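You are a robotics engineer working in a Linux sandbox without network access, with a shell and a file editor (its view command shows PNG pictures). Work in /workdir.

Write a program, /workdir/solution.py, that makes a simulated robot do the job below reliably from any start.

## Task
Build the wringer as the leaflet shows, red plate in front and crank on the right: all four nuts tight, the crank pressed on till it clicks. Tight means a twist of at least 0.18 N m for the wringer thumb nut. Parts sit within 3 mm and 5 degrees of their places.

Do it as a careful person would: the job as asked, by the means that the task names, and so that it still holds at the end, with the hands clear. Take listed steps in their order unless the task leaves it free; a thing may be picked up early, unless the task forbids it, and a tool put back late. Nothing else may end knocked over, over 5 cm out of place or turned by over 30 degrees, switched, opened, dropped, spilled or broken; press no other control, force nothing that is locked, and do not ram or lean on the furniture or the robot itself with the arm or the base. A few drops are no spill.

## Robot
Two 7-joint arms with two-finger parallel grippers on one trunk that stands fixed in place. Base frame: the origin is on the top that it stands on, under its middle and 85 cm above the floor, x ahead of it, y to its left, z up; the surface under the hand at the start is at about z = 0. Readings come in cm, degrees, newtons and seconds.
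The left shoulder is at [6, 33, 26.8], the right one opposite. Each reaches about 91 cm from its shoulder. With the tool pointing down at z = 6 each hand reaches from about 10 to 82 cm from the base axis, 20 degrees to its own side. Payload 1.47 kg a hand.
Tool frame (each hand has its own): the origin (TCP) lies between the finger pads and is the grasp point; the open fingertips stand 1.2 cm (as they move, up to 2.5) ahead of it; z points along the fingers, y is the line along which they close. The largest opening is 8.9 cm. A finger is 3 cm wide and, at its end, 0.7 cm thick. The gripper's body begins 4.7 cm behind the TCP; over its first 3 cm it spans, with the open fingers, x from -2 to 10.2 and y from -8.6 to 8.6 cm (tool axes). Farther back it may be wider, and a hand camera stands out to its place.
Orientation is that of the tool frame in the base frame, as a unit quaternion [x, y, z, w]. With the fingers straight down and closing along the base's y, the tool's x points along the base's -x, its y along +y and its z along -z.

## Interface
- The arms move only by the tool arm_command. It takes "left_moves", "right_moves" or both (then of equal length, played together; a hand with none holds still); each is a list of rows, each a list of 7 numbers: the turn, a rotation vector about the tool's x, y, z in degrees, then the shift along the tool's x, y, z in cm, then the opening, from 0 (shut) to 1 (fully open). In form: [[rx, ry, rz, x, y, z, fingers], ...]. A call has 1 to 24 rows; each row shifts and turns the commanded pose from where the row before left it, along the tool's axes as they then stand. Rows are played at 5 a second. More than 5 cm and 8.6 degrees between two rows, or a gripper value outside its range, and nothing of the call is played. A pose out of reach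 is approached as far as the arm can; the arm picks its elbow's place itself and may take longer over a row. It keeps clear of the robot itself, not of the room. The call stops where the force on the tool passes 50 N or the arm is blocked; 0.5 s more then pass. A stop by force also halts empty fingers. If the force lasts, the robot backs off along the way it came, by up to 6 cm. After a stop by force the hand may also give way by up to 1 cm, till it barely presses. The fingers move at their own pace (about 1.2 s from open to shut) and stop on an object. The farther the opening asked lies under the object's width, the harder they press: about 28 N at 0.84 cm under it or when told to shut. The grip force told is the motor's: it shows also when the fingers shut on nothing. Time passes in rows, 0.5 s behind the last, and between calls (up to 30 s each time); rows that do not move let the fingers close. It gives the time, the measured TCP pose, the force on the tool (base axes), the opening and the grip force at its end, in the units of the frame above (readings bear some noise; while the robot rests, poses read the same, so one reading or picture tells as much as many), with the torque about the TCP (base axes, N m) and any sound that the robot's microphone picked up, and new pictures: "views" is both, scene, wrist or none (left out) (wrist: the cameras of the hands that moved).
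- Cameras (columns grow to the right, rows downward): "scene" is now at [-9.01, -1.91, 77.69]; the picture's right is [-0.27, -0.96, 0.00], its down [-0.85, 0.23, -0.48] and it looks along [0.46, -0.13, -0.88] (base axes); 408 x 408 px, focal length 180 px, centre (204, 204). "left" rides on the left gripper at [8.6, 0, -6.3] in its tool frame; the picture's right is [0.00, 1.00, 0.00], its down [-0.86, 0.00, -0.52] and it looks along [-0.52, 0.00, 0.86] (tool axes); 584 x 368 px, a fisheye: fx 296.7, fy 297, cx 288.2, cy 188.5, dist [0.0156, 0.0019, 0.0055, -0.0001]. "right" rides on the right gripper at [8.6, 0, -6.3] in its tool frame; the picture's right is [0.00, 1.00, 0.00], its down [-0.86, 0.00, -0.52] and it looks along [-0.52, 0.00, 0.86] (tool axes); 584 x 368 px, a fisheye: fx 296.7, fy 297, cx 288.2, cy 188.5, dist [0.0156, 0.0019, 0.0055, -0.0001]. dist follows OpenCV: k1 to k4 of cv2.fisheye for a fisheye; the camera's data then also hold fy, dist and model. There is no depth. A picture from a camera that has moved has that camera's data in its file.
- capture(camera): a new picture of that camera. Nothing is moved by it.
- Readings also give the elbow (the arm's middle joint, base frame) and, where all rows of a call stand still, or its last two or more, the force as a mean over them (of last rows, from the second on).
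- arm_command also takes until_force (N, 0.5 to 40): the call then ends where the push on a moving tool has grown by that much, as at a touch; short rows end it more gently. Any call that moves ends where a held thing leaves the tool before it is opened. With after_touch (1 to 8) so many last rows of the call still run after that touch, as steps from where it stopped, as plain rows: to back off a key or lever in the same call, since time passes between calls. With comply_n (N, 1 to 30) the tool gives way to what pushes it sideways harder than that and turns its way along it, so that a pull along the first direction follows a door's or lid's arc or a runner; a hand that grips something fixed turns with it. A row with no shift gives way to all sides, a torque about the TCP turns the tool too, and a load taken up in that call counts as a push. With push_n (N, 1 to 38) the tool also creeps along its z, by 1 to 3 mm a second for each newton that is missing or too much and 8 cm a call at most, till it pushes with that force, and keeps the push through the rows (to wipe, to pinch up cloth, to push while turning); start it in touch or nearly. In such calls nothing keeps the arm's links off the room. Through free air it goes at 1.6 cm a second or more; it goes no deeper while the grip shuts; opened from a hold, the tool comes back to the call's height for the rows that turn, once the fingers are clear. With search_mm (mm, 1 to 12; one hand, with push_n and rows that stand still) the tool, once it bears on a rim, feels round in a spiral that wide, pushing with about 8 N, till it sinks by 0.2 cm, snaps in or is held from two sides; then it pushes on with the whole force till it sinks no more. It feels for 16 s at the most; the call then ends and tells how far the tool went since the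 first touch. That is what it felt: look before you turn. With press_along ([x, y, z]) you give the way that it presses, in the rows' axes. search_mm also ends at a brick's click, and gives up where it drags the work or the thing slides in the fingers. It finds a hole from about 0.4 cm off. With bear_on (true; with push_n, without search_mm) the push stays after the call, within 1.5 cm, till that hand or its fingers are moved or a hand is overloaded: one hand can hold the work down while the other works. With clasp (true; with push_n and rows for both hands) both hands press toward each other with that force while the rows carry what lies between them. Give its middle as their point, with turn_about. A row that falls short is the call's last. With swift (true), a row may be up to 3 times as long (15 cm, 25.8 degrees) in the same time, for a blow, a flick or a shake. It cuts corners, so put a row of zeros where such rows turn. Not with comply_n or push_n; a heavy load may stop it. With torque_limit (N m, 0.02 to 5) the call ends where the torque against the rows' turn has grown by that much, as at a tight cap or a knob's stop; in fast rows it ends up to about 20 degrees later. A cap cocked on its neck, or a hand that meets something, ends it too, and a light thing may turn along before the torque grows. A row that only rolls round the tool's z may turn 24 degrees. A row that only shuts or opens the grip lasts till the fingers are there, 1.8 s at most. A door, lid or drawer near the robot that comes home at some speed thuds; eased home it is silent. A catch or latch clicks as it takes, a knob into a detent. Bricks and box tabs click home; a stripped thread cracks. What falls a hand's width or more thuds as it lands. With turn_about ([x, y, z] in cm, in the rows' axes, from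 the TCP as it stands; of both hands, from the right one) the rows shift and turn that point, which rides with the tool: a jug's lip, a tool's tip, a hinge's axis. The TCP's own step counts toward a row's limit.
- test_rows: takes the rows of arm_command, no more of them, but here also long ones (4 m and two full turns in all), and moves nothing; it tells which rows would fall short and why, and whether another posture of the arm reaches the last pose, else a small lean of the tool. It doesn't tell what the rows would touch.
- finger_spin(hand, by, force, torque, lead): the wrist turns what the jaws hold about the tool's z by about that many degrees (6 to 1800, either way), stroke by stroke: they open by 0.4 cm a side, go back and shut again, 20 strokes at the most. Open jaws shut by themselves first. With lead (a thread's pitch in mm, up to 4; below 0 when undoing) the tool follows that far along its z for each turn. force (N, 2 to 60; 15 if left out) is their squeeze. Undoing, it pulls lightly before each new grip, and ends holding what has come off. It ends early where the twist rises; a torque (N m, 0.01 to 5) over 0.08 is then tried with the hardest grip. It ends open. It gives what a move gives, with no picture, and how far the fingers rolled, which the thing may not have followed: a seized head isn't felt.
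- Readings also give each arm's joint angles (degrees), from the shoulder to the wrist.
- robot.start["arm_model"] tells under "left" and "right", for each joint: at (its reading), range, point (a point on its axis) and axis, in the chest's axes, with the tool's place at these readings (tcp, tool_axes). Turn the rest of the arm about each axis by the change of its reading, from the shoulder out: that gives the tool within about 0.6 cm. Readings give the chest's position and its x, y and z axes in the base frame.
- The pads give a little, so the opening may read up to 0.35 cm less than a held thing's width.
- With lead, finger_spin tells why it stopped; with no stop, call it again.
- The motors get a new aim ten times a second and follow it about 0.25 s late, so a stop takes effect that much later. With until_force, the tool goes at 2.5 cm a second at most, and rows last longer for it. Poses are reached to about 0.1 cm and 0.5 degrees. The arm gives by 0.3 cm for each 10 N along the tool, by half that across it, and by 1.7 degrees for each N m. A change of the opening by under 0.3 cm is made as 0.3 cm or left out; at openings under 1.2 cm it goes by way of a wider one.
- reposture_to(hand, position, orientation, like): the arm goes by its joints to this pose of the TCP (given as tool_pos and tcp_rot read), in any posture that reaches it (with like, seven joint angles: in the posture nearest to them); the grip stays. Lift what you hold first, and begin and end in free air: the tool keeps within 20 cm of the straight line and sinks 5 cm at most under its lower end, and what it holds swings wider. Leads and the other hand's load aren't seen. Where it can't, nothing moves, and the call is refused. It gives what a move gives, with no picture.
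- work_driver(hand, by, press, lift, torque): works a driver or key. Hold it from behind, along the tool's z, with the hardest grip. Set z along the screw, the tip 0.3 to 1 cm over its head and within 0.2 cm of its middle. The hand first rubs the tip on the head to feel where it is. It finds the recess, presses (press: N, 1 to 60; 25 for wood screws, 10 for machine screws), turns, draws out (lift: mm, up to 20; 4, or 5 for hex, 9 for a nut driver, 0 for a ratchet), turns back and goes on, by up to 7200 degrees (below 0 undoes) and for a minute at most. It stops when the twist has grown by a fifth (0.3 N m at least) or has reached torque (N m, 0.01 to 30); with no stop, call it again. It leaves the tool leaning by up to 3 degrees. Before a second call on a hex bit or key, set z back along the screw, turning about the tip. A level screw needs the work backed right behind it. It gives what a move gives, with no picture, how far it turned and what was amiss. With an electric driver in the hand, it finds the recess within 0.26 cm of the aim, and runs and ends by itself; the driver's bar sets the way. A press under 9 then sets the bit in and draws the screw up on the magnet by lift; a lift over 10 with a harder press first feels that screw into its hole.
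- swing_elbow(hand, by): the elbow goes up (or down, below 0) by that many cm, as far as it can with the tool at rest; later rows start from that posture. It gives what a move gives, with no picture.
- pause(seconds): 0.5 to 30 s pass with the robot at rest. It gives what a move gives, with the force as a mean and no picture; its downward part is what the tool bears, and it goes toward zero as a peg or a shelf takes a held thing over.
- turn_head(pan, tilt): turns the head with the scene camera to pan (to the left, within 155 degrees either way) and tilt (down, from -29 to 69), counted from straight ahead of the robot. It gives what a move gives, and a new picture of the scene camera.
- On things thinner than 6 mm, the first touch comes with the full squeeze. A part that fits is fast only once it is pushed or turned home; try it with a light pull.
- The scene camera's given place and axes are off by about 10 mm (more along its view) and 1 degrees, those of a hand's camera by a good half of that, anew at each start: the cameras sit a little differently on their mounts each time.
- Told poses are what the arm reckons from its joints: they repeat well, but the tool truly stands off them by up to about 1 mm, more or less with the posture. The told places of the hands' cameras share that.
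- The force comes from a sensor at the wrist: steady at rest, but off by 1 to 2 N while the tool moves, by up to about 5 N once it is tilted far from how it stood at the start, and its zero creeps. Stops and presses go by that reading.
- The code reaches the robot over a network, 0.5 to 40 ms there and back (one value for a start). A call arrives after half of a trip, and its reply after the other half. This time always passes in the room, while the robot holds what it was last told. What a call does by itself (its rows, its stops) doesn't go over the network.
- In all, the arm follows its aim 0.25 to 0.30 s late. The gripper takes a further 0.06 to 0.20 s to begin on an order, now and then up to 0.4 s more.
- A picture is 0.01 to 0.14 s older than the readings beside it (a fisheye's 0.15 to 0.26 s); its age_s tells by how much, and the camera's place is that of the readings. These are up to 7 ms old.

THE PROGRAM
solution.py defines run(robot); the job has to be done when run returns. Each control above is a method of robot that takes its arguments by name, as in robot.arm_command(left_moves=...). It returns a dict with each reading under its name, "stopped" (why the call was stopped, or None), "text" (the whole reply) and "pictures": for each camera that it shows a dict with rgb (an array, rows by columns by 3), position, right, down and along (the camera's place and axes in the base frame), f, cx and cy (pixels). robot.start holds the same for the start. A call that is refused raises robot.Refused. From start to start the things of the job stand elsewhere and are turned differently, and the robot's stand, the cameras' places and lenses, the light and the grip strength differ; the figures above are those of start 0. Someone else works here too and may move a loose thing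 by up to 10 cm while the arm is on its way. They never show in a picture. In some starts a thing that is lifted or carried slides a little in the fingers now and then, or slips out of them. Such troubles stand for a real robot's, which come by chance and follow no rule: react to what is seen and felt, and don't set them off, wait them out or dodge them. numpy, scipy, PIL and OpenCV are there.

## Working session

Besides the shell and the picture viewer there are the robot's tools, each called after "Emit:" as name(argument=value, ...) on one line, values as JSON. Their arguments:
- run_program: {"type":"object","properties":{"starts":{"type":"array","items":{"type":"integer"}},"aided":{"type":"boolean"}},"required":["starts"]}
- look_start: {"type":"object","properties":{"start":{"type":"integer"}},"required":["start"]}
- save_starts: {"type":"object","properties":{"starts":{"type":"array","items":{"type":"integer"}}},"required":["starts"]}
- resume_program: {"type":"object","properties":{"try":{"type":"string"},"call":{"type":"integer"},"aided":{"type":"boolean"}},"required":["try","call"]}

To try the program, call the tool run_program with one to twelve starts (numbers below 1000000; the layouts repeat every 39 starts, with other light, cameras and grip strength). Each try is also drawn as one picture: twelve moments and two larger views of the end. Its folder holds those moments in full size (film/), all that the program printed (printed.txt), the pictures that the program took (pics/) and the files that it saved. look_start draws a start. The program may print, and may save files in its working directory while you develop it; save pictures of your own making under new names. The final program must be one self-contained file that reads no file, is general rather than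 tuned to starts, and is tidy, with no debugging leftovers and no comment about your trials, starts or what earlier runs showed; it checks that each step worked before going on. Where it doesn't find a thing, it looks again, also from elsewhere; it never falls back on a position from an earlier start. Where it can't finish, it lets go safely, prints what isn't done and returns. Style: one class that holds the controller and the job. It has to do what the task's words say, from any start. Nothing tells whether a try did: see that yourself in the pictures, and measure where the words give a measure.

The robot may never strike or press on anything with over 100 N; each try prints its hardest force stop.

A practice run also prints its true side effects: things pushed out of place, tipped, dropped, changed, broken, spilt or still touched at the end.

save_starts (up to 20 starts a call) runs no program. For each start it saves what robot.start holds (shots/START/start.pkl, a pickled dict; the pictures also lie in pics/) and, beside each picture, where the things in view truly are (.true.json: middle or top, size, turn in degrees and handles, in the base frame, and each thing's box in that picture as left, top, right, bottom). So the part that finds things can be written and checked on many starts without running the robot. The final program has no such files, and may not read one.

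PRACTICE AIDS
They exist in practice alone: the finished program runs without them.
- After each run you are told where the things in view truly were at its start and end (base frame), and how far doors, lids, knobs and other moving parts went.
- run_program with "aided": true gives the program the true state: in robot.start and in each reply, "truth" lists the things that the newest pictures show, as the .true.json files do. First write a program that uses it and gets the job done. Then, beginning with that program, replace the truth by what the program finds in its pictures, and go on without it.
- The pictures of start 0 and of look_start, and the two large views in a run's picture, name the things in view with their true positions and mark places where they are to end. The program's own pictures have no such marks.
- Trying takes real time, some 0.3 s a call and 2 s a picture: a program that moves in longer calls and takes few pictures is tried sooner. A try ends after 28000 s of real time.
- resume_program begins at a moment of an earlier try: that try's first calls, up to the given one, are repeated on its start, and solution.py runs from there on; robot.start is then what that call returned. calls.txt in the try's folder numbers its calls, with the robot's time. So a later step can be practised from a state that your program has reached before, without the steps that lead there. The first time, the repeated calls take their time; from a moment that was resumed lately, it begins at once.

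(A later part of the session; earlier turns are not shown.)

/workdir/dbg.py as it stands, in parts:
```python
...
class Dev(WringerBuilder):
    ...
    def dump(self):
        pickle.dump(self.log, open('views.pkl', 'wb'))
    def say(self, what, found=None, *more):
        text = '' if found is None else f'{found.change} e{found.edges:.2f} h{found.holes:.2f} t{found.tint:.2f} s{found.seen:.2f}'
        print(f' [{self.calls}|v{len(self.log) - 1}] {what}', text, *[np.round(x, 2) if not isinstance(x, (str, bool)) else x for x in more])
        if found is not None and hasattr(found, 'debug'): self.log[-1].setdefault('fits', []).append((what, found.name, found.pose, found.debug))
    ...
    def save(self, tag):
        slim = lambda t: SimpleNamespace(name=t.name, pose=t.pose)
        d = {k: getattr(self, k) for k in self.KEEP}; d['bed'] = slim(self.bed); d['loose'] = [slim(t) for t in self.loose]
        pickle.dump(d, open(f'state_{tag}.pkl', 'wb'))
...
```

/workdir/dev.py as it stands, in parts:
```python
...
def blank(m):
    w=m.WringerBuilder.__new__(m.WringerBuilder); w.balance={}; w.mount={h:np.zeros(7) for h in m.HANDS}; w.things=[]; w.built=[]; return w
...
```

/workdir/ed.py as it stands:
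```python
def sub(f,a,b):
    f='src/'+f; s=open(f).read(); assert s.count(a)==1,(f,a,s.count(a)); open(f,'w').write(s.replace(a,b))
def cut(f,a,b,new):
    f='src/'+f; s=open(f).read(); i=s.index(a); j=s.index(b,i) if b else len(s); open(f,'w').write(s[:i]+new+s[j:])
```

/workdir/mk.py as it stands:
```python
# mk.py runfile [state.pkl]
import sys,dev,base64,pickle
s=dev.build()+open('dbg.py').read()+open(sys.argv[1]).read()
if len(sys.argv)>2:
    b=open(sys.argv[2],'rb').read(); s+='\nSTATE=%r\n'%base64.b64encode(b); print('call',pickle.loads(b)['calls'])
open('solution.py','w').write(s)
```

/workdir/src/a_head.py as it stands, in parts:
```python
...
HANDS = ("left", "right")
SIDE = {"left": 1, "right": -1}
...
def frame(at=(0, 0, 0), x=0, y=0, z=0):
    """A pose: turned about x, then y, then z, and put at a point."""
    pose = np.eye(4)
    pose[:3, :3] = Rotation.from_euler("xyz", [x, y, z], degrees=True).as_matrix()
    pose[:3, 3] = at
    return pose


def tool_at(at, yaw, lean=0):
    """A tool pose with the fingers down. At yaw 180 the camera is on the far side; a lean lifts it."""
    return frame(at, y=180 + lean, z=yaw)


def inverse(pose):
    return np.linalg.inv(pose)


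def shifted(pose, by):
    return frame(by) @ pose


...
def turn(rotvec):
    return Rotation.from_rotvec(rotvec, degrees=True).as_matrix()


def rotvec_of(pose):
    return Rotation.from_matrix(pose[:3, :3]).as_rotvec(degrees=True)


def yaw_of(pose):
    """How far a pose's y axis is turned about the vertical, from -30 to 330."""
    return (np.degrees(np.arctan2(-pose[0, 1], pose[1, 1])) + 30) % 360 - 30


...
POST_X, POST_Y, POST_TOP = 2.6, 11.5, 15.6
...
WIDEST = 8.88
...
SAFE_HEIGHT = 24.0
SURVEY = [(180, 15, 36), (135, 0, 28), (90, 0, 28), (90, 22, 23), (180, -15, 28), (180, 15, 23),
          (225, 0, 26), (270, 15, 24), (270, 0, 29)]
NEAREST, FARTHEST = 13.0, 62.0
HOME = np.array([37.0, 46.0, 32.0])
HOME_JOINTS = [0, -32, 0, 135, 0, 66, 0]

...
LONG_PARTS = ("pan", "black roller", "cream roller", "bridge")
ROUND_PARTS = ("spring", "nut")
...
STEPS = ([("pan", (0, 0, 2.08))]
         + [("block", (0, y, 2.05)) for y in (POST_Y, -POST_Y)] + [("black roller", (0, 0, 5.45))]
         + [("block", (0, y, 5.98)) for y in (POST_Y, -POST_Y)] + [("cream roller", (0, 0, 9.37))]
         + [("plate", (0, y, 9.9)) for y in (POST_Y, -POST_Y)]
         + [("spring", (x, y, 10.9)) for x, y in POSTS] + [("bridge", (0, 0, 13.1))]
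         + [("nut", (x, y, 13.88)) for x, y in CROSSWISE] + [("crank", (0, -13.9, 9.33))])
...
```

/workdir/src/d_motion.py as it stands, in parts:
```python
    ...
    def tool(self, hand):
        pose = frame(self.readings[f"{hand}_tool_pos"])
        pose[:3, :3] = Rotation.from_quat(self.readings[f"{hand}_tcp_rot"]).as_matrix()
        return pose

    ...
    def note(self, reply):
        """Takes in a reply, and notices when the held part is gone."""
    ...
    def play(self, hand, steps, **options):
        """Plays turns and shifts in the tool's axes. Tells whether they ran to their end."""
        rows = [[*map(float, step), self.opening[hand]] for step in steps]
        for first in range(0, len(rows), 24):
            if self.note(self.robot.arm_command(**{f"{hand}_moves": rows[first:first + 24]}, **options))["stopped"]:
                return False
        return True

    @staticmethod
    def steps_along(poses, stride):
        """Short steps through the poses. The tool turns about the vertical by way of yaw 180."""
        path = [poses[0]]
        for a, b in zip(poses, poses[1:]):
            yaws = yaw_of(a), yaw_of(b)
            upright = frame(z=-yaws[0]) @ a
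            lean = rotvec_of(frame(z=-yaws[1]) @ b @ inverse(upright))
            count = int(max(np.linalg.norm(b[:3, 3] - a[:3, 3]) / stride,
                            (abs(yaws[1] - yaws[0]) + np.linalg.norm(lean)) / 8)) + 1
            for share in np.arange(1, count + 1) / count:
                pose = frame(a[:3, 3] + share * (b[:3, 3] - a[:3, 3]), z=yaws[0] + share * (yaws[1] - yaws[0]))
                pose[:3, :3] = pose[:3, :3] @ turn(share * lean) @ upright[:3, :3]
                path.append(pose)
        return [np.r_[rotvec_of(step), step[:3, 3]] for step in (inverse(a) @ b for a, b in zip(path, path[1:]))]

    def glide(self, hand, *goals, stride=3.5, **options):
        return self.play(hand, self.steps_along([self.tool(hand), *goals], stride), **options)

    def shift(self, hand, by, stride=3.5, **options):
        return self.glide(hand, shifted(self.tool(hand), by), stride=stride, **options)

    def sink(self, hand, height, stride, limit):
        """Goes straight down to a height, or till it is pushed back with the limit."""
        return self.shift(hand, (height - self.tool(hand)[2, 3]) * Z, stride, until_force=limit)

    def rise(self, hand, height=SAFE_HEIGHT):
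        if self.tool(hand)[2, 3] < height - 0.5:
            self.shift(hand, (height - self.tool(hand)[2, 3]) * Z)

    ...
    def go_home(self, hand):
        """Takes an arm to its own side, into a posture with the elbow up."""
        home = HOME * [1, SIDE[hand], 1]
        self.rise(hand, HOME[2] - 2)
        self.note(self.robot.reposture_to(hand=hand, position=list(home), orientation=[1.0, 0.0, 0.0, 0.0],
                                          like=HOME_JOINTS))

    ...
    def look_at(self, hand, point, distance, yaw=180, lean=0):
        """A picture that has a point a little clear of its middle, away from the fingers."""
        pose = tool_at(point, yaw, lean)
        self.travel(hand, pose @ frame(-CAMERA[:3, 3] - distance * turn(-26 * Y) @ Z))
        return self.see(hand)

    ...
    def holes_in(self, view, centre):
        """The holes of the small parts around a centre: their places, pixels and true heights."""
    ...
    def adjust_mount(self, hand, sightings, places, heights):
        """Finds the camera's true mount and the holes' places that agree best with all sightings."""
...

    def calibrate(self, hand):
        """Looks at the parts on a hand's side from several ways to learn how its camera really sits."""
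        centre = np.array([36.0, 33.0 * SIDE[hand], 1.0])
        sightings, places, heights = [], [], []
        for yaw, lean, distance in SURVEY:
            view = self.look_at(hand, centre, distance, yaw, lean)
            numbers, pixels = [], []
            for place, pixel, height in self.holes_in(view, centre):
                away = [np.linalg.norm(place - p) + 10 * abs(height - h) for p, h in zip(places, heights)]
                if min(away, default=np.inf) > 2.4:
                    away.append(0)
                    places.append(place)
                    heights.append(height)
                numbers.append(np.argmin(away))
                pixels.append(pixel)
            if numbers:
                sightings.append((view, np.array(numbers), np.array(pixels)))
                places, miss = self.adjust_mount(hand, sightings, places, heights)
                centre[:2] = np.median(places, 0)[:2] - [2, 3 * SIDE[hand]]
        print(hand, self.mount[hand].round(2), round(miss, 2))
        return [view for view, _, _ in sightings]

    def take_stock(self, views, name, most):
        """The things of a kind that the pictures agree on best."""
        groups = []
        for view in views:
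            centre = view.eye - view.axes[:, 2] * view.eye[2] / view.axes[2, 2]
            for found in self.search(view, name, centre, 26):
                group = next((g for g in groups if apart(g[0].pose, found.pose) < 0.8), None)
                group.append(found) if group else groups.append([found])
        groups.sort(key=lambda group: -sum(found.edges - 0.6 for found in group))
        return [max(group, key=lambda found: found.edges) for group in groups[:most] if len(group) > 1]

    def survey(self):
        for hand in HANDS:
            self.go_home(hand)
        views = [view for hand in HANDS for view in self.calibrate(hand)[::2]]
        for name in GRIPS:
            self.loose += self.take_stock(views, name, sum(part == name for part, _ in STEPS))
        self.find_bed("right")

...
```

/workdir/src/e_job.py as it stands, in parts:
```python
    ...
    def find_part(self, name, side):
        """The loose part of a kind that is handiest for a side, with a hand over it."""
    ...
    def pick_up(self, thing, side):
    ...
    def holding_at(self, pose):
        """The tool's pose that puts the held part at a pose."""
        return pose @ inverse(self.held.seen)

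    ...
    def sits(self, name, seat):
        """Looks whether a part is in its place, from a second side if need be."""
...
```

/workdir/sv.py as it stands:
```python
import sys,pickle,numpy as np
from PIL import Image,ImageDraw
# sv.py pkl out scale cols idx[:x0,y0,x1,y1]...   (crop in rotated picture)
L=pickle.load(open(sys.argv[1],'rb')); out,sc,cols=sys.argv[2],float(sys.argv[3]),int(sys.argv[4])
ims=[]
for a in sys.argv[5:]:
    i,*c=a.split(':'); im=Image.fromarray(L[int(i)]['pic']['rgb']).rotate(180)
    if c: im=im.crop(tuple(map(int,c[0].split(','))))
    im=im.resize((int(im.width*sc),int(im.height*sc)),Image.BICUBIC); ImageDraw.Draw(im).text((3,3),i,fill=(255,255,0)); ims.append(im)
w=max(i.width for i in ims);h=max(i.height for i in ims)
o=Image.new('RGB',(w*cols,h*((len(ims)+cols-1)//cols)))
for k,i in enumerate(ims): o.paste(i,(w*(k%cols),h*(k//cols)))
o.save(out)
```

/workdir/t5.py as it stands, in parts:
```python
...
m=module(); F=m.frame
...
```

View /workdir/v/a.png

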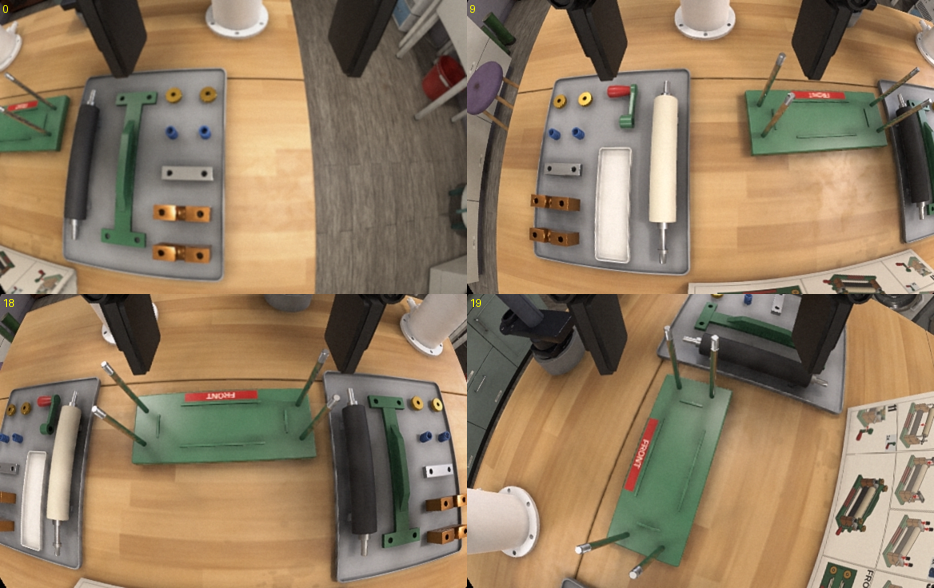

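```bash
cd /workdir; rm -rf src_old3; cp -r src src_old3; python - <<'E'
from ed import *
cut('d_motion.py','    @staticmethod\n    def steps_along','    def shift(','''    @staticmethod
    def wrist_roll(hand, pose):
        """About how far the last joint is from the middle of its range at a pose, and the arm's heading."""
        reach = pose[:2, 3] - ARM_BASE * [1, SIDE[hand]]
        heading = np.degrees(np.arctan2(reach[1], reach[0]))
        return (yaw_of(pose) - heading) % 360 - 180, heading

    def steps_along(self, hand, poses, stride):
        """Short steps through the poses. The tool turns about the vertical the way that the wrist allows."""
        path = [poses[0]]
        for a, b in zip(poses, poses[1:]):
            swing = sum(self.wrist_roll(hand, b)) - sum(self.wrist_roll(hand, a))
            swing -= 360 * np.sign(swing) * (abs(swing) > 335)
            lean = rotvec_of(inverse(a) @ frame(z=-swing) @ b)
            count = int(max(np.linalg.norm(b[:3, 3] - a[:3, 3]) / stride, (abs(swing) + np.linalg.norm(lean)) / 8)) + 1
            for share in np.arange(1, count + 1) / count:
                pose = frame(a[:3, 3] + share * (b[:3, 3] - a[:3, 3]), z=share * swing)
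                pose[:3, :3] = pose[:3, :3] @ a[:3, :3] @ turn(share * lean)
                path.append(pose)
        return [np.r_[rotvec_of(step), step[:3, 3]] for step in (inverse(a) @ b for a, b in zip(path, path[1:]))]

    def glide(self, hand, *goals, stride=3.5, **options):
        return self.play(hand, self.steps_along(hand, [self.tool(hand), *goals], stride), **options)

''')
cut('d_motion.py','    def calibrate(','    def take_stock(','''    def small_parts(self, hand):
        """Where the parts with holes lie on a hand's side."""
        for y in (30, 55, 10):
            centre = np.array([36.0, y * SIDE[hand], 1.0])
            holes = self.holes_in(self.look_at(hand, centre, 36, 180, 15), centre)
            if len(holes) >= 4:
                return [place for place, _, _ in holes]
        raise RuntimeError(f"no small parts were found on the {hand}")

    def calibrate(self, hand):
        """Looks at the parts on a hand's side from several ways to learn how its camera really sits."""
        sightings, places, heights = [], [], []
        for yaw, lean, distance in SURVEY:
            centre = np.r_[np.median(places or self.small_parts(hand), 0)[:2] - [2, 3 * SIDE[hand]], 1]
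            view = self.look_at(hand, centre, distance, yaw, lean)
            numbers, pixels = [], []
            for place, pixel, height in self.holes_in(view, centre):
                away = [np.linalg.norm(place - p) + 10 * abs(height - h) for p, h in zip(places, heights)]
                if min(away, default=np.inf) > 2.4:
                    away.append(0)
                    places.append(place)
                    heights.append(height)
                numbers.append(np.argmin(away))
                pixels.append(pixel)
            if numbers:
                sightings.append((view, np.array(numbers), np.array(pixels)))
                places, miss = self.adjust_mount(hand, sightings, places, heights)
                self.say("mount", None, hand, len(numbers), self.mount[hand], miss)
        return [view for view, _, _ in sightings]

''')
sub('a_head.py','NEAREST, FARTHEST = 13.0, 62.0\n','NEAREST, FARTHEST = 13.0, 62.0\nARM_BASE = np.array([6.0, 33.0])\n')
sub('a_head.py','''    """How far a pose's y axis is turned about the vertical, from -30 to 330."""
    return (np.degrees(np.arctan2(-pose[0, 1], pose[1, 1])) + 30) % 360 - 30''','''    """How far a pose's y axis is turned about the vertical, from 0 to 360."""
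    return np.degrees(np.arctan2(-pose[0, 1], pose[1, 1])) % 360''')
E
cat > x4.py <<'E'
import sys, traceback
def run(robot):
    out = sys.stdout; sys.stdout = open('log.txt', 'w', buffering=1)
    w = Dev(robot); t0 = time.time()
    rng = np.random.default_rng(int(abs(robot.start['pictures']['scene']['position'][0]) * 1000))
    truths = []
    def shot(v):
        w.log[-1]['truth'] = w.readings.get('truth')
    try:
        w.survey(); print(len(w.loose), 'parts', w.bed.pose[:3, 3], time.time() - t0); w.save(0)
        for side in (1, -1):
            names = ['block', 'spring', 'spring', 'nut', 'nut', ['plate', 'block'][rng.integers(2)]] + ([['black roller', 'bridge'][rng.integers(2)]] if side > 0 else ['crank', ['pan', 'cream roller'][rng.integers(2)]])
            for name in names:
                try:
                    thing = w.find_part(name, side); w.pick_up(thing, side); hand = w.held.hand
                    seat = frame([p for n, p in STEPS if n == name and (p[1] * side >= 0)][rng.integers(1 + (name in ROUND_PARTS))])
                    goal = w.holding_at(w.bed.pose @ frame((8 * (name in LONG_PARTS), 0, 0)) @ shifted(seat, (POST_TOP + 3 - seat[2, 3]) * Z))
                    here = w.tool(hand); height = max(SAFE_HEIGHT, min(here[2, 3], goal[2, 3]))
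                    steps = w.steps_along(hand, [here] + [shifted(p, max(0, height - p[2, 3]) * Z) for p in (here, goal)], 3.5)
                    k = rng.integers(2, len(steps) + 1); wide = min(1.0, (w.held.width + 1.5) / WIDEST); w.held = None
                    rows = [[*map(float, s), 0.0 if i < k - 1 else wide] for i, s in enumerate(steps + [np.zeros(6)] * 3)]
                    for first in range(0, len(rows), 24): w.note(robot.arm_command(**{f'{hand}_moves': rows[first:first + 24]}))
                    w.opening[hand] = wide; print('dropped', name, side, k, len(steps), w.readings.get('heard'))
                except RuntimeError as e:
                    print('trouble', name, e); w.held = None
                    for h in HANDS: w.opening[h] = 1.0; w.rise(h)
        w.tag = 'hunt'
        for hand, ys in (('left', (30, 10, -8)), ('right', (-15, -35, -58))):
            w.opening[hand] = 1.0
            for y in ys:
                for x, yaw in ((26, 180), (44, 180), (34, 180 + 80 * SIDE[hand])):
                    shot(w.look_at(hand, np.array([x, y, 1]), 28, yaw, 10))
        for h in HANDS: w.go_home(h)
        w.save(1)
    except Exception:
        print(traceback.format_exc())
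    finally:
        w.dump(); sys.stdout.close(); sys.stdout = out
        print('real', round(time.time() - t0), [l.strip()[:60] for l in open('log.txt') if l.startswith(('trouble', 'Trace'))][:6])
E
python mk.py x4.py; python - <<'E'
from t5 import *
w=blank(m)
for hand,a,b in (('left',m.tool_at((30,20,20),10,5),m.tool_at((35,0,24),300,-10)),('right',m.tool_at((30,-10,20),30,0),m.tool_at((35,-50,24),180,70))):
    st=w.steps_along(hand,[a,b],3.5); p=a.copy(); ys=[]
    for s in st:
        q=m.frame(s[3:]); q[:3,:3]=m.turn(s[:3]); p=p@q; ys.append(round(m.yaw_of(p)))
    print(len(st),np.abs(p-b).max(),ys[::4],max(np.linalg.norm(s[:3]) for s in st))
E
```

```text
39 5.229150445984487e-14 [17, 47, 77, 107, 136, 166, 196, 226, 255, 285] 7.445823794661353
36 5.684341886080802e-14 [24, 1, 338, 314, 291, 268, 244, 221, 197] 6.148607605292048
```

Emit:
run_program(starts=[1,3,5,7,9,11,13,15,46,30], aided=true)

```text
start 1: the program ran to its end; ended at 705 s after 328 calls; force stops 1, the hardest at 57 N; side effects: wr block01 was dropped, not set down; wr crank was dropped, not set down; wr block10 was dropped, not set down; wr roller0 was dropped, not set down; wr block11 was dropped, not set down; picture: runs/019_start1/film.png
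truly, at the start (base frame, cm): wringer bed middle [32.1, -12.6, 7.8], turned -90.0 degrees; bearing block middle [49.0, 25.7, 2.4], turned 0.0 degrees; blue spring middle [31.5, 23.0, 1.5], turned -90.0 degrees; bearing block middle [43.5, 25.7, 2.4], turned 0.0 degrees; blue spring middle [31.5, 28.2, 1.5], turned -90.0 degrees; pressure plate middle [37.7, 25.7, 0.9], turned 0.0 degrees; black roller middle [36.5, 7.5, 2.5], turned -90.0 degrees; bearing block middle [49.0, -57.7, 2.4], turned 0.0 degrees; blue spring middle [31.5, -55.0, 1.5], turned -90.0 degrees; bearing block middle [43.5, -57.7, 2.4], turned 0.0 degrees; blue spring middle [31.5, -60.2, 1.5], turned -90.0 degrees; pressure plate middle [37.7, -57.7, 0.9], turned 0.0 degrees; cream roller middle [37.2, -39.5, 2.5], turned -90.0 degrees; white drip pan middle [43.0, -47.7, 1.0], turned 0.0 degrees; wringer bridge middle [36.5, 15.7, 1.6], turned 0.0 degrees; wringer thumb nut middle [25.0, 22.7, 1.1], turned -90.0 degrees
truly, at the end (base frame, cm): wringer bed middle [32.1, -12.6, 7.8], turned -90.0 degrees; bearing block middle [49.1, 25.7, 2.4], turned 0.0 degrees; blue spring middle [28.1, 11.3, 1.2], turned -108.0 degrees; bearing block middle [32.6, 3.0, 1.9], turned 90.0 degrees; blue spring middle [25.0, 2.1, 1.1], turned -16.0 degrees; pressure plate middle [32.1, 25.6, 0.9], turned -1.0 degrees; black roller middle [51.0, -10.8, 1.9], turned 164.0 degrees; bearing block middle [33.3, -29.0, 1.0], turned 96.0 degrees; blue spring middle [29.6, -58.0, 1.5], turned -95.0 degrees; bearing block middle [34.7, -57.3, 2.1], turned -1.0 degrees; blue spring middle [31.5, -60.2, 1.5], turned -90.0 degrees; pressure plate middle [37.7, -57.9, 0.9], turned -1.0 degrees; cream roller middle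 [37.2, -39.5, 2.5], turned -90.0 degrees; white drip pan middle [42.9, -47.7, 1.0], turned -1.0 degrees; wringer bridge middle [36.6, 15.7, 1.6], turned 0.0 degrees; wringer thumb nut middle [26.2, 16.0, 1.9], turned -73.0 degrees
real 830 ['trouble plate the fingers missed the plate', 'trouble spring the fingers did not get down to the spring', 'trouble spring the fingers did not get down to the spring']

start 3: the program ran to its end; ended at 746 s after 338 calls; force stops 0; side effects: wr block11 was dropped, not set down; wr plate0 was dropped, not set down; wr block10 was dropped, not set down; wr plate1 was dropped, not set down; wr drip was dropped, not set down; wr roller0 was dropped, not set down; picture: runs/019_start3/film.png
truly, at the start (base frame, cm): wringer bed middle [32.9, -13.7, 7.8], turned -92.0 degrees; bearing block middle [49.0, 25.7, 2.4], turned 0.0 degrees; blue spring middle [31.5, 23.0, 1.5], turned -90.0 degrees; bearing block middle [43.5, 25.7, 2.4], turned 0.0 degrees; blue spring middle [31.5, 28.2, 1.5], turned -90.0 degrees; pressure plate middle [37.7, 25.7, 0.9], turned 0.0 degrees; black roller middle [36.5, 7.5, 2.5], turned -90.0 degrees; bearing block middle [49.0, -57.7, 2.4], turned 0.0 degrees; blue spring middle [31.5, -55.0, 1.5], turned -90.0 degrees; bearing block middle [43.5, -57.7, 2.4], turned 0.0 degrees; blue spring middle [31.5, -60.2, 1.5], turned -90.0 degrees; pressure plate middle [37.7, -57.7, 0.9], turned 0.0 degrees; cream roller middle [37.2, -39.5, 2.5], turned -90.0 degrees; white drip pan middle [43.0, -47.7, 1.0], turned 0.0 degrees; wringer bridge middle [36.5, 15.7, 1.6], turned 0.0 degrees; wringer thumb nut middle [25.0, 22.7, 1.1], turned -90.0 degrees
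truly, at the end (base frame, cm): wringer bed middle [32.9, -13.7, 7.8], turned -92.0 degrees; bearing block middle [49.0, 25.7, 2.4], turned 0.0 degrees; blue spring middle [31.6, 23.1, 1.5], turned -90.0 degrees; bearing block middle [45.4, 0.3, 1.7], turned 90.0 degrees; blue spring middle [35.2, 2.5, 1.1], turned -17.0 degrees; pressure plate middle [36.6, 12.3, 1.4], turned 167.0 degrees; black roller middle [36.5, 7.5, 2.5], turned -90.0 degrees; bearing block middle [49.0, -57.7, 2.4], turned 0.0 degrees; blue spring middle [40.2, -34.4, 1.1], turned 73.0 degrees; bearing block middle [29.7, -30.8, 1.0], turned -95.0 degrees; blue spring middle [32.5, -26.2, 2.9], turned 64.0 degrees; pressure plate middle [33.2, -54.6, 0.9], turned -78.0 degrees; cream roller middle [37.3, -39.5, 2.5], turned -90.0 degrees; white drip pan middle [42.6, -46.0, 1.0], turned -6.0 degrees; wringer bridge middle [36.5, 15.7, 1.6], turned 0.0 degrees; wringer thumb nut middle [28.0, 24.3, 1.1], turned 54.0 degrees
real 810 []

start 5: the program ran to its end; ended at 83 s after 37 calls; force stops 0; side effects: none; picture: runs/019_start5/film.png
truly, at the start (base frame, cm): wringer bed middle [31.7, -13.3, 7.8], turned -88.0 degrees; bearing block middle [49.0, 25.7, 2.4], turned 0.0 degrees; blue spring middle [31.5, 23.0, 1.5], turned -90.0 degrees; bearing block middle [43.5, 25.7, 2.4], turned 0.0 degrees; blue spring middle [31.5, 28.2, 1.5], turned -90.0 degrees; pressure plate middle [37.7, 25.7, 0.9], turned 0.0 degrees; black roller middle [36.5, 7.5, 2.5], turned -90.0 degrees; bearing block middle [49.0, -57.7, 2.4], turned 0.0 degrees; blue spring middle [31.5, -55.0, 1.5], turned -90.0 degrees; bearing block middle [43.5, -57.7, 2.4], turned 0.0 degrees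; blue spring middle [31.5, -60.2, 1.5], turned -90.0 degrees; pressure plate middle [37.7, -57.7, 0.9], turned 0.0 degrees; cream roller middle [37.3, -39.5, 2.5], turned -90.0 degrees; white drip pan middle [43.0, -47.7, 1.0], turned 0.0 degrees; wringer bridge middle [36.5, 15.7, 1.6], turned 0.0 degrees; wringer thumb nut middle [25.0, 22.7, 1.1], turned -90.0 degrees
truly, at the end (base frame, cm): wringer bed middle [31.7, -13.3, 7.8], turned -88.0 degrees; bearing block middle [49.0, 25.7, 2.4], turned 0.0 degrees; blue spring middle [31.5, 23.0, 1.5], turned -90.0 degrees; bearing block middle [43.5, 25.7, 2.4], turned 0.0 degrees; blue spring middle [31.5, 28.2, 1.5], turned -90.0 degrees; pressure plate middle [37.7, 25.7, 0.9], turned 0.0 degrees; black roller middle [36.5, 7.5, 2.5], turned -90.0 degrees; bearing block middle [49.0, -57.7, 2.4], turned 0.0 degrees; blue spring middle [31.5, -55.0, 1.5], turned -90.0 degrees; bearing block middle [43.5, -57.7, 2.4], turned 0.0 degrees; blue spring middle [31.5, -60.2, 1.5], turned -90.0 degrees; pressure plate middle [37.7, -57.7, 0.9], turned 0.0 degrees; cream roller middle [37.3, -39.5, 2.5], turned -90.0 degrees; white drip pan middle [43.0, -47.7, 1.0], turned 0.0 degrees; wringer bridge middle [36.5, 15.7, 1.6], turned 0.0 degrees; wringer thumb nut middle [25.0, 22.7, 1.1], turned -90.0 degrees
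real 99 ['Traceback (most recent call last):']

start 7: the program ran to its end; ended at 701 s after 320 calls; force stops 0; side effects: none; picture: runs/019_start7/film.png
truly, at the start (base frame, cm): wringer bed middle [31.8, -18.8, 7.8], turned -96.0 degrees; bearing block middle [49.0, 20.7, 2.4], turned 0.0 degrees; blue spring middle [31.5, 18.0, 1.5], turned -90.0 degrees; bearing block middle [43.5, 20.7, 2.4], turned 0.0 degrees; blue spring middle [31.4, 28.7, 1.1], turned 166.0 degrees; pressure plate middle [37.7, 20.7, 0.9], turned 0.0 degrees; black roller middle [36.5, 2.5, 2.5], turned -90.0 degrees; bearing block middle [49.0, -62.7, 2.4], turned 0.0 degrees; blue spring middle [31.5, -60.0, 1.5], turned -90.0 degrees; bearing block middle [43.5, -62.7, 2.4], turned 0.0 degrees; blue spring middle [31.5, -65.2, 1.5], turned -90.0 degrees; pressure plate middle [37.7, -62.7, 0.9], turned 0.0 degrees; cream roller middle [37.2, -44.5, 2.5], turned -90.0 degrees; white drip pan middle [43.0, -52.7, 1.0], turned 0.0 degrees; wringer bridge middle [36.5, 10.7, 1.6], turned 0.0 degrees; wringer thumb nut middle [25.0, 17.7, 1.1], turned -90.0 degrees
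truly, at the end (base frame, cm): wringer bed middle [31.8, -18.8, 7.8], turned -96.0 degrees; bearing block middle [49.0, 20.7, 2.4], turned 0.0 degrees; blue spring middle [34.8, 16.9, 1.2], turned -103.0 degrees; bearing block middle [43.2, 16.2, 2.4], turned 54.0 degrees; blue spring middle [30.3, 21.1, 1.2], turned 139.0 degrees; pressure plate middle [34.1, -3.1, 0.5], turned 84.0 degrees; black roller middle [36.5, 2.5, 2.5], turned -90.0 degrees; bearing block middle [40.2, -48.6, 2.0], turned -90.0 degrees; blue spring middle [31.9, -52.3, 1.5], turned -115.0 degrees; bearing block middle [42.6, -62.7, 2.4], turned 0.0 degrees; blue spring middle [31.5, -65.3, 1.5], turned -91.0 degrees; pressure plate middle [37.7, -62.7, 0.9], turned 0.0 degrees; cream roller middle [37.2, -44.5, 2.5], turned -90.0 degrees; white drip pan middle [42.9, -52.9, 1.0], turned 0.0 degrees; wringer bridge middle [36.4, 10.7, 1.6], turned -1.0 degrees; wringer thumb nut middle [28.7, 6.9, 1.1], turned 129.0 degrees
real 817 ['trouble crank the fingers did not get down to the crank', 'trouble pan the fingers did not get down to the pan']

start 9: the program ran to its end; ended at 921 s after 414 calls; force stops 0; side effects: wr block11 was dropped, not set down; wr block10 was dropped, not set down; wr block00 was dropped, not set down; wr block01 was dropped, not set down; wr roller0 was dropped, not set down; picture: runs/019_start9/film.png
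truly, at the start (base frame, cm): wringer bed middle [32.0, -13.5, 7.8], turned -90.0 degrees; bearing block middle [49.0, 25.7, 2.4], turned 0.0 degrees; blue spring middle [31.5, 23.0, 1.5], turned -90.0 degrees; bearing block middle [43.5, 25.7, 2.4], turned 0.0 degrees; blue spring middle [31.5, 28.2, 1.5], turned -90.0 degrees; pressure plate middle [37.7, 25.7, 0.9], turned 0.0 degrees; black roller middle [36.5, 7.5, 2.5], turned -90.0 degrees; bearing block middle [49.0, -57.7, 2.4], turned 0.0 degrees; blue spring middle [31.5, -55.0, 1.5], turned -90.0 degrees; bearing block middle [43.5, -57.7, 2.4], turned 0.0 degrees; blue spring middle [31.5, -60.2, 1.5], turned -90.0 degrees; pressure plate middle [37.7, -57.7, 0.9], turned 0.0 degrees; cream roller middle [37.2, -39.5, 2.5], turned -90.0 degrees; white drip pan middle [43.0, -47.7, 1.0], turned 0.0 degrees; wringer bridge middle [36.5, 15.7, 1.6], turned 0.0 degrees; wringer thumb nut middle [23.5, 23.2, 1.1], turned -30.0 degrees
truly, at the end (base frame, cm): wringer bed middle [32.0, -13.5, 7.8], turned -90.0 degrees; bearing block middle [31.7, 0.4, 3.0], turned 90.0 degrees; blue spring middle [31.9, 25.4, 1.2], turned 1.0 degrees; bearing block middle [41.7, 21.7, 2.4], turned 13.0 degrees; blue spring middle [31.5, 28.2, 1.5], turned -90.0 degrees; pressure plate middle [37.7, 25.7, 0.9], turned 0.0 degrees; black roller middle [36.2, 7.5, 2.5], turned -90.0 degrees; bearing block middle [48.5, -55.8, 1.4], turned -171.0 degrees; blue spring middle [38.5, -37.1, 1.2], turned -90.0 degrees; bearing block middle [35.8, -29.1, 1.9], turned -90.0 degrees; blue spring middle [35.5, -33.1, 1.1], turned -93.0 degrees; pressure plate middle [37.7, -57.7, 0.9], turned 0.0 degrees; cream roller middle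 [37.2, -39.5, 2.5], turned -90.0 degrees; white drip pan middle [40.6, -44.2, 1.0], turned 0.0 degrees; wringer bridge middle [36.5, 15.7, 1.6], turned 0.0 degrees; wringer thumb nut middle [26.0, 1.4, 1.3], turned -169.0 degrees
real 969 ['trouble spring the fingers did not get down to the spring', 'trouble nut the fingers did not get down to the nut', 'trouble nut no nut was found', 'trouble crank the fingers did not get down to the crank', 'trouble cream roller the fingers did not get down to the cre']

start 11: the program ran to its end; ended at 862 s after 399 calls; force stops 0; side effects: wr roller1 was dropped, not set down; wr block11 was dropped, not set down; wr block10 was dropped, not set down; wr block01 was dropped, not set down; wr block00 was dropped, not set down; picture: runs/019_start11/film.png
truly, at the start (base frame, cm): wringer bed middle [32.2, -8.0, 7.8], turned -86.0 degrees; bearing block middle [49.0, 30.7, 2.4], turned 0.0 degrees; blue spring middle [31.5, 28.0, 1.5], turned -90.0 degrees; bearing block middle [43.5, 30.7, 2.4], turned 0.0 degrees; blue spring middle [31.5, 33.2, 1.5], turned -90.0 degrees; pressure plate middle [37.7, 30.7, 0.9], turned 0.0 degrees; black roller middle [36.5, 12.5, 2.5], turned -90.0 degrees; bearing block middle [48.6, -51.6, 2.4], turned 3.0 degrees; blue spring middle [31.0, -49.8, 1.5], turned -87.0 degrees; bearing block middle [43.2, -51.9, 2.4], turned 3.0 degrees; blue spring middle [31.3, -55.0, 1.5], turned -87.0 degrees; pressure plate middle [37.4, -52.2, 0.9], turned 3.0 degrees; cream roller middle [36.0, -34.0, 2.5], turned -87.0 degrees; white drip pan middle [42.2, -41.9, 1.0], turned 3.0 degrees; wringer bridge middle [36.5, 20.7, 1.6], turned 0.0 degrees; wringer thumb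 nut middle [25.0, 27.7, 1.1], turned -90.0 degrees
truly, at the end (base frame, cm): wringer bed middle [32.2, -8.0, 7.8], turned -86.0 degrees; bearing block middle [48.2, 29.9, 2.4], turned 9.0 degrees; blue spring middle [40.6, 4.9, 0.8], turned 65.0 degrees; bearing block middle [32.8, 18.1, 2.9], turned 89.0 degrees; blue spring middle [32.4, 14.8, 3.7], turned -43.0 degrees; pressure plate middle [37.7, 30.7, 0.9], turned 0.0 degrees; black roller middle [36.6, 12.4, 2.5], turned -90.0 degrees; bearing block middle [53.9, -23.9, 1.0], turned -105.0 degrees; blue spring middle [30.8, -49.8, 1.5], turned -83.0 degrees; bearing block middle [42.3, -50.1, 2.4], turned -4.0 degrees; blue spring middle [30.8, -55.1, 1.5], turned -83.0 degrees; pressure plate middle [37.3, -52.3, 0.9], turned 3.0 degrees; cream roller middle [36.2, -34.1, 2.5], turned -87.0 degrees; white drip pan middle [42.1, -42.0, 1.0], turned 3.0 degrees; wringer bridge middle [36.5, 21.1, 1.6], turned -1.0 degrees; wringer thumb nut middle [26.6, 16.9, 1.6], turned 57.0 degrees
real 924 ['trouble black roller no black roller was found']

start 13: the program ran to its end; ended at 710 s after 331 calls; force stops 0; side effects: wr block00 was dropped, not set down; wr block10 was dropped, not set down; wr bridge was dropped, not set down; wr block11 was dropped, not set down; wr roller1 was dropped, not set down; wr crank was dropped, not set down; picture: runs/019_start13/film.png
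truly, at the start (base frame, cm): wringer bed middle [31.8, -8.9, 7.8], turned -89.0 degrees; bearing block middle [49.0, 30.7, 2.4], turned 0.0 degrees; blue spring middle [26.0, 41.4, 1.1], turned 29.0 degrees; bearing block middle [43.5, 30.7, 2.4], turned 0.0 degrees; blue spring middle [31.5, 33.2, 1.5], turned -90.0 degrees; pressure plate middle [37.7, 30.7, 0.9], turned 0.0 degrees; black roller middle [36.5, 12.5, 2.5], turned -90.0 degrees; bearing block middle [49.0, -52.7, 2.4], turned 0.0 degrees; blue spring middle [31.5, -50.0, 1.5], turned -90.0 degrees; bearing block middle [43.5, -52.7, 2.4], turned 0.0 degrees; blue spring middle [31.5, -55.2, 1.5], turned -90.0 degrees; pressure plate middle [37.7, -52.7, 0.9], turned 0.0 degrees; cream roller middle [37.2, -34.5, 2.5], turned -90.0 degrees; white drip pan middle [43.0, -42.7, 1.0], turned 0.0 degrees; wringer bridge middle [36.5, 20.7, 1.6], turned 0.0 degrees; wringer thumb nut middle [25.0, 27.7, 1.1], turned -90.0 degrees
truly, at the end (base frame, cm): wringer bed middle [31.8, -8.9, 7.8], turned -89.0 degrees; bearing block middle [48.9, 30.7, 2.4], turned -2.0 degrees; blue spring middle [9.7, -2.2, 0.8], turned -83.0 degrees; bearing block middle [32.2, 7.3, 1.6], turned 90.0 degrees; blue spring middle [40.6, 2.7, 0.8], turned 94.0 degrees; pressure plate middle [37.7, 30.9, 0.9], turned 0.0 degrees; black roller middle [36.5, 12.7, 2.5], turned -90.0 degrees; bearing block middle [49.0, -52.6, 2.4], turned 0.0 degrees; blue spring middle [31.6, -50.0, 1.5], turned -90.0 degrees; bearing block middle [36.7, -47.8, 1.9], turned -89.0 degrees; blue spring middle [31.3, -55.0, 1.5], turned -91.0 degrees; pressure plate middle [37.3, -53.5, 0.9], turned 0.0 degrees; cream roller middle [42.6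, -17.7, 3.4], turned -147.0 degrees; white drip pan middle [43.2, -42.2, 1.0], turned -2.0 degrees; wringer bridge middle [42.9, -6.3, 2.4], turned 78.0 degrees; wringer thumb nut middle [38.1, 16.7, 1.7], turned 166.0 degrees
real 820 ['trouble plate the fingers did not get down to the plate']

start 15: the program ran to its end; ended at 726 s after 327 calls; force stops 0; side effects: wr roller0 was dropped, not set down; wr block11 was dropped, not set down; wr plate0 was dropped, not set down; wr drip was dropped, not set down; picture: runs/019_start15/film.png
truly, at the start (base frame, cm): wringer bed middle [30.9, -12.7, 7.8], turned -92.0 degrees; bearing block middle [49.0, 25.7, 2.4], turned 0.0 degrees; blue spring middle [31.5, 23.0, 1.5], turned -90.0 degrees; bearing block middle [43.5, 25.7, 2.4], turned 0.0 degrees; blue spring middle [31.5, 28.2, 1.5], turned -90.0 degrees; pressure plate middle [37.7, 25.7, 0.9], turned 0.0 degrees; black roller middle [36.5, 7.5, 2.5], turned -90.0 degrees; bearing block middle [49.0, -57.7, 2.4], turned 0.0 degrees; blue spring middle [31.5, -55.0, 1.5], turned -90.0 degrees; bearing block middle [43.5, -57.7, 2.4], turned 0.0 degrees; blue spring middle [31.5, -60.2, 1.5], turned -90.0 degrees; pressure plate middle [37.7, -57.7, 0.9], turned 0.0 degrees; cream roller middle [37.3, -39.5, 2.5], turned -90.0 degrees; white drip pan middle [43.0, -47.7, 1.0], turned 0.0 degrees; wringer bridge middle [36.5, 15.7, 1.6], turned 0.0 degrees; wringer thumb nut middle [23.3, 23.1, 1.1], turned 78.0 degrees
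truly, at the end (base frame, cm): wringer bed middle [30.9, -12.7, 7.8], turned -92.0 degrees; bearing block middle [49.0, 25.7, 2.4], turned 0.0 degrees; blue spring middle [8.0, 15.4, 0.8], turned -81.0 degrees; bearing block middle [43.6, 25.6, 2.4], turned -5.0 degrees; blue spring middle [30.5, 27.7, 1.5], turned -80.0 degrees; pressure plate middle [31.7, 5.2, 1.4], turned -71.0 degrees; black roller middle [36.2, 11.6, 2.3], turned -84.0 degrees; bearing block middle [49.0, -57.4, 2.4], turned 0.0 degrees; blue spring middle [22.0, -53.2, 1.5], turned -61.0 degrees; bearing block middle [31.9, -48.4, 2.4], turned -35.0 degrees; blue spring middle [31.5, -60.0, 1.5], turned -90.0 degrees; pressure plate middle [38.2, -58.9, 0.9], turned 1.0 degrees; cream roller middle [37.1, -39.3, 2.5], turned -90.0 degrees; white drip pan middle [43.0, -46.4, 3.0], turned 9.0 degrees; wringer bridge middle [36.5, 15.7, 1.6], turned 0.0 degrees; wringer thumb nut middle [21.7, 6.2, 1.1], turned -177.0 degrees
real 836 ['trouble spring the fingers did not get down to the spring', 'trouble plate the fingers missed the plate', 'trouble crank the right hand met something on its way']

start 46: the program ran to its end; ended at 739 s after 330 calls; force stops 0; side effects: wr plate0 was dropped, not set down; wr block10 was dropped, not set down; wr bridge was dropped, not set down; wr crank was dropped, not set down; wr block11 was dropped, not set down; wr drip was dropped, not set down; picture: runs/019_start46/film.png
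truly, at the start (base frame, cm): wringer bed middle [31.8, -18.8, 7.8], turned -96.0 degrees; bearing block middle [49.0, 20.7, 2.4], turned 0.0 degrees; blue spring middle [31.5, 18.0, 1.5], turned -90.0 degrees; bearing block middle [43.5, 20.7, 2.4], turned 0.0 degrees; blue spring middle [31.4, 28.7, 1.1], turned 166.0 degrees; pressure plate middle [37.7, 20.7, 0.9], turned 0.0 degrees; black roller middle [36.5, 2.5, 2.5], turned -90.0 degrees; bearing block middle [49.0, -62.7, 2.4], turned 0.0 degrees; blue spring middle [31.5, -60.0, 1.5], turned -90.0 degrees; bearing block middle [43.5, -62.7, 2.4], turned 0.0 degrees; blue spring middle [31.5, -65.2, 1.5], turned -90.0 degrees; pressure plate middle [37.7, -62.7, 0.9], turned 0.0 degrees; cream roller middle [37.3, -44.5, 2.5], turned -90.0 degrees; white drip pan middle [43.0, -52.7, 1.0], turned 0.0 degrees; wringer bridge middle [36.5, 10.7, 1.6], turned 0.0 degrees; wringer thumb nut middle [25.0, 17.7, 1.1], turned -90.0 degrees
truly, at the end (base frame, cm): wringer bed middle [31.8, -18.8, 7.8], turned -96.0 degrees; bearing block middle [49.0, 20.7, 2.4], turned 0.0 degrees; blue spring middle [33.4, -2.8, 0.8], turned -75.0 degrees; bearing block middle [33.6, -6.0, 4.1], turned 84.0 degrees; blue spring middle [35.5, -2.8, 1.1], turned -164.0 degrees; pressure plate middle [36.0, 6.3, 1.6], turned 75.0 degrees; black roller middle [36.5, 2.5, 2.5], turned -90.0 degrees; bearing block middle [32.9, -49.0, 1.4], turned 30.0 degrees; blue spring middle [33.5, -61.4, 1.5], turned -128.0 degrees; bearing block middle [32.8, -37.0, 1.0], turned -115.0 degrees; blue spring middle [31.7, -65.3, 1.5], turned -90.0 degrees; pressure plate middle [37.7, -62.7, 0.9], turned 0.0 degrees; cream roller middle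 [37.2, -44.6, 2.5], turned -90.0 degrees; white drip pan middle [43.4, -51.0, 2.1], turned 10.0 degrees; wringer bridge middle [40.2, -19.6, 2.4], turned 84.0 degrees; wringer thumb nut middle [29.1, 15.6, 1.1], turned -124.0 degrees
real 859 ['trouble nut the fingers missed the nut']

start 30: the program ran to its end; ended at 851 s after 396 calls; force stops 0; side effects: wr block00 was dropped, not set down; wr crank was dropped, not set down; wr block01 was dropped, not set down; wr block11 was dropped, not set down; wr block10 was dropped, not set down; wr roller1 was dropped, not set down; picture: runs/019_start30/film.png
truly, at the start (base frame, cm): wringer bed middle [30.6, -8.2, 7.8], turned -85.0 degrees; bearing block middle [49.0, 30.7, 2.4], turned 0.0 degrees; blue spring middle [31.5, 28.0, 1.5], turned -90.0 degrees; bearing block middle [43.5, 30.7, 2.4], turned 0.0 degrees; blue spring middle [31.5, 33.2, 1.5], turned -90.0 degrees; pressure plate middle [37.7, 30.7, 0.9], turned 0.0 degrees; black roller middle [36.5, 12.5, 2.5], turned -90.0 degrees; bearing block middle [47.7, -52.3, 2.4], turned 0.0 degrees; blue spring middle [30.2, -49.5, 1.5], turned -90.0 degrees; bearing block middle [42.2, -52.3, 2.4], turned 0.0 degrees; blue spring middle [30.2, -54.7, 1.5], turned -90.0 degrees; pressure plate middle [36.4, -52.3, 0.9], turned 0.0 degrees; cream roller middle [36.1, -34.1, 2.5], turned -90.0 degrees; white drip pan middle [41.8, -42.3, 1.0], turned 0.0 degrees; wringer bridge middle [36.5, 20.7, 1.6], turned 0.0 degrees; wringer thumb nut middle [25.0, 27.7, 1.1], turned -90.0 degrees
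truly, at the end (base frame, cm): wringer bed middle [30.6, -8.2, 7.8], turned -85.0 degrees; bearing block middle [41.3, 16.5, 1.4], turned 10.0 degrees; blue spring middle [31.5, 28.0, 1.5], turned -91.0 degrees; bearing block middle [43.4, 30.5, 2.4], turned -2.0 degrees; blue spring middle [27.9, 6.3, 1.1], turned -47.0 degrees; pressure plate middle [37.7, 30.7, 0.9], turned 0.0 degrees; black roller middle [36.5, 12.4, 2.5], turned -90.0 degrees; bearing block middle [31.8, -26.2, 1.0], turned -105.0 degrees; blue spring middle [25.4, -25.6, 0.8], turned 95.0 degrees; bearing block middle [25.9, -39.3, 1.4], turned 144.0 degrees; blue spring middle [28.6, -37.0, 1.5], turned 20.0 degrees; pressure plate middle [36.9, -53.7, 0.9], turned -2.0 degrees; cream roller middle [51.4, -10.2, 1.9], turned 16.0 degrees; white drip pan middle [41.5, -45.6, 1.0], turned -1.0 degrees; wringer bridge middle [36.5, 20.7, 1.6], turned 0.0 degrees; wringer thumb nut middle [26.7, 7.9, 1.4], turned 3.0 degrees
real 919 ['trouble nut the fingers missed the nut', 'trouble black roller no black roller was found']
```

```bash
cd /workdir; tail -22 runs/019_start5/log.txt; grep -h "mount" runs/019_start46/log.txt | awk 'NR==1||NR==9||NR==10||NR==18'; grep -n "stop\]" runs/019_start1/log.txt | head -20; python sv.py runs/019_start5/views.pkl v/a.png 0.8 2 9 10 11 12
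```

```text
 [10|v2] mount  left 8 [-0.32 -0.22 -0.33  0.29  0.57  0.63 -0.  ] 0.03
 [13|v3] mount  left 8 [-0.66 -0.38 -0.15  0.49  0.48  0.35 -0.02] 0.06
 [16|v4] mount  left 8 [-0.7  -0.46 -0.8   0.52  0.34  0.77  0.08] 0.21
 [19|v5] mount  left 6 [-0.64 -0.33 -0.27  0.42  0.39  0.75  0.09] 0.24
 [22|v6] mount  left 6 [-0.62 -0.29 -0.29  0.39  0.4   0.82  0.07] 0.18
 [25|v7] mount  left 8 [-0.64 -0.26 -0.21  0.37  0.39  0.81  0.07] 0.15
 [28|v8] mount  left 8 [-0.63 -0.24 -0.06  0.34  0.43  0.8   0.02] 0.18
 [31|v9] mount  left 10 [-0.66 -0.24 -0.02  0.34  0.42  0.82  0.03] 0.16
Traceback (most recent call last):
  File "solution.py", line 1138, in run
    w.survey(); print(len(w.loose), 'parts', w.bed.pose[:3, 3], time.time() - t0); w.save(0)
    ~~~~~~~~^^
  File "solution.py", line 725, in survey
    views = [view for hand in HANDS for view in self.calibrate(hand)[::2]]
                                                ~~~~~~~~~~~~~~^^^^^^
  File "solution.py", line 694, in calibrate
    centre = np.r_[np.median(places or self.small_parts(hand), 0)[:2] - [2, 3 * SIDE[hand]], 1]
                                       ~~~~~~~~~~~~~~~~^^^^^^
  File "solution.py", line 688, in small_parts
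    raise RuntimeError(f"no small parts were found on the {hand}")
RuntimeError: no small parts were found on the right

 [6|v1] mount  left 9 [ 0.  0.  0.  0. -0.  0. -0.] 0.0
 [30|v9] mount  left 10 [ 0.13  0.36  0.51 -0.3   0.52 -0.1   0.04] 0.13
 [38|v12] mount  right 7 [ 0.  0.  0.  0. -0.  0.  0.] 0.0
 [62|v20] mount  right 8 [-0.07  0.07  0.12 -0.31 -0.45  0.03  0.1 ] 0.11
45:   [stop] 140 stopped in row 1 (left hand): the force on the tool passed its limit at 57 N (the readings are from after the stop); the commanded pose is now the mea
```

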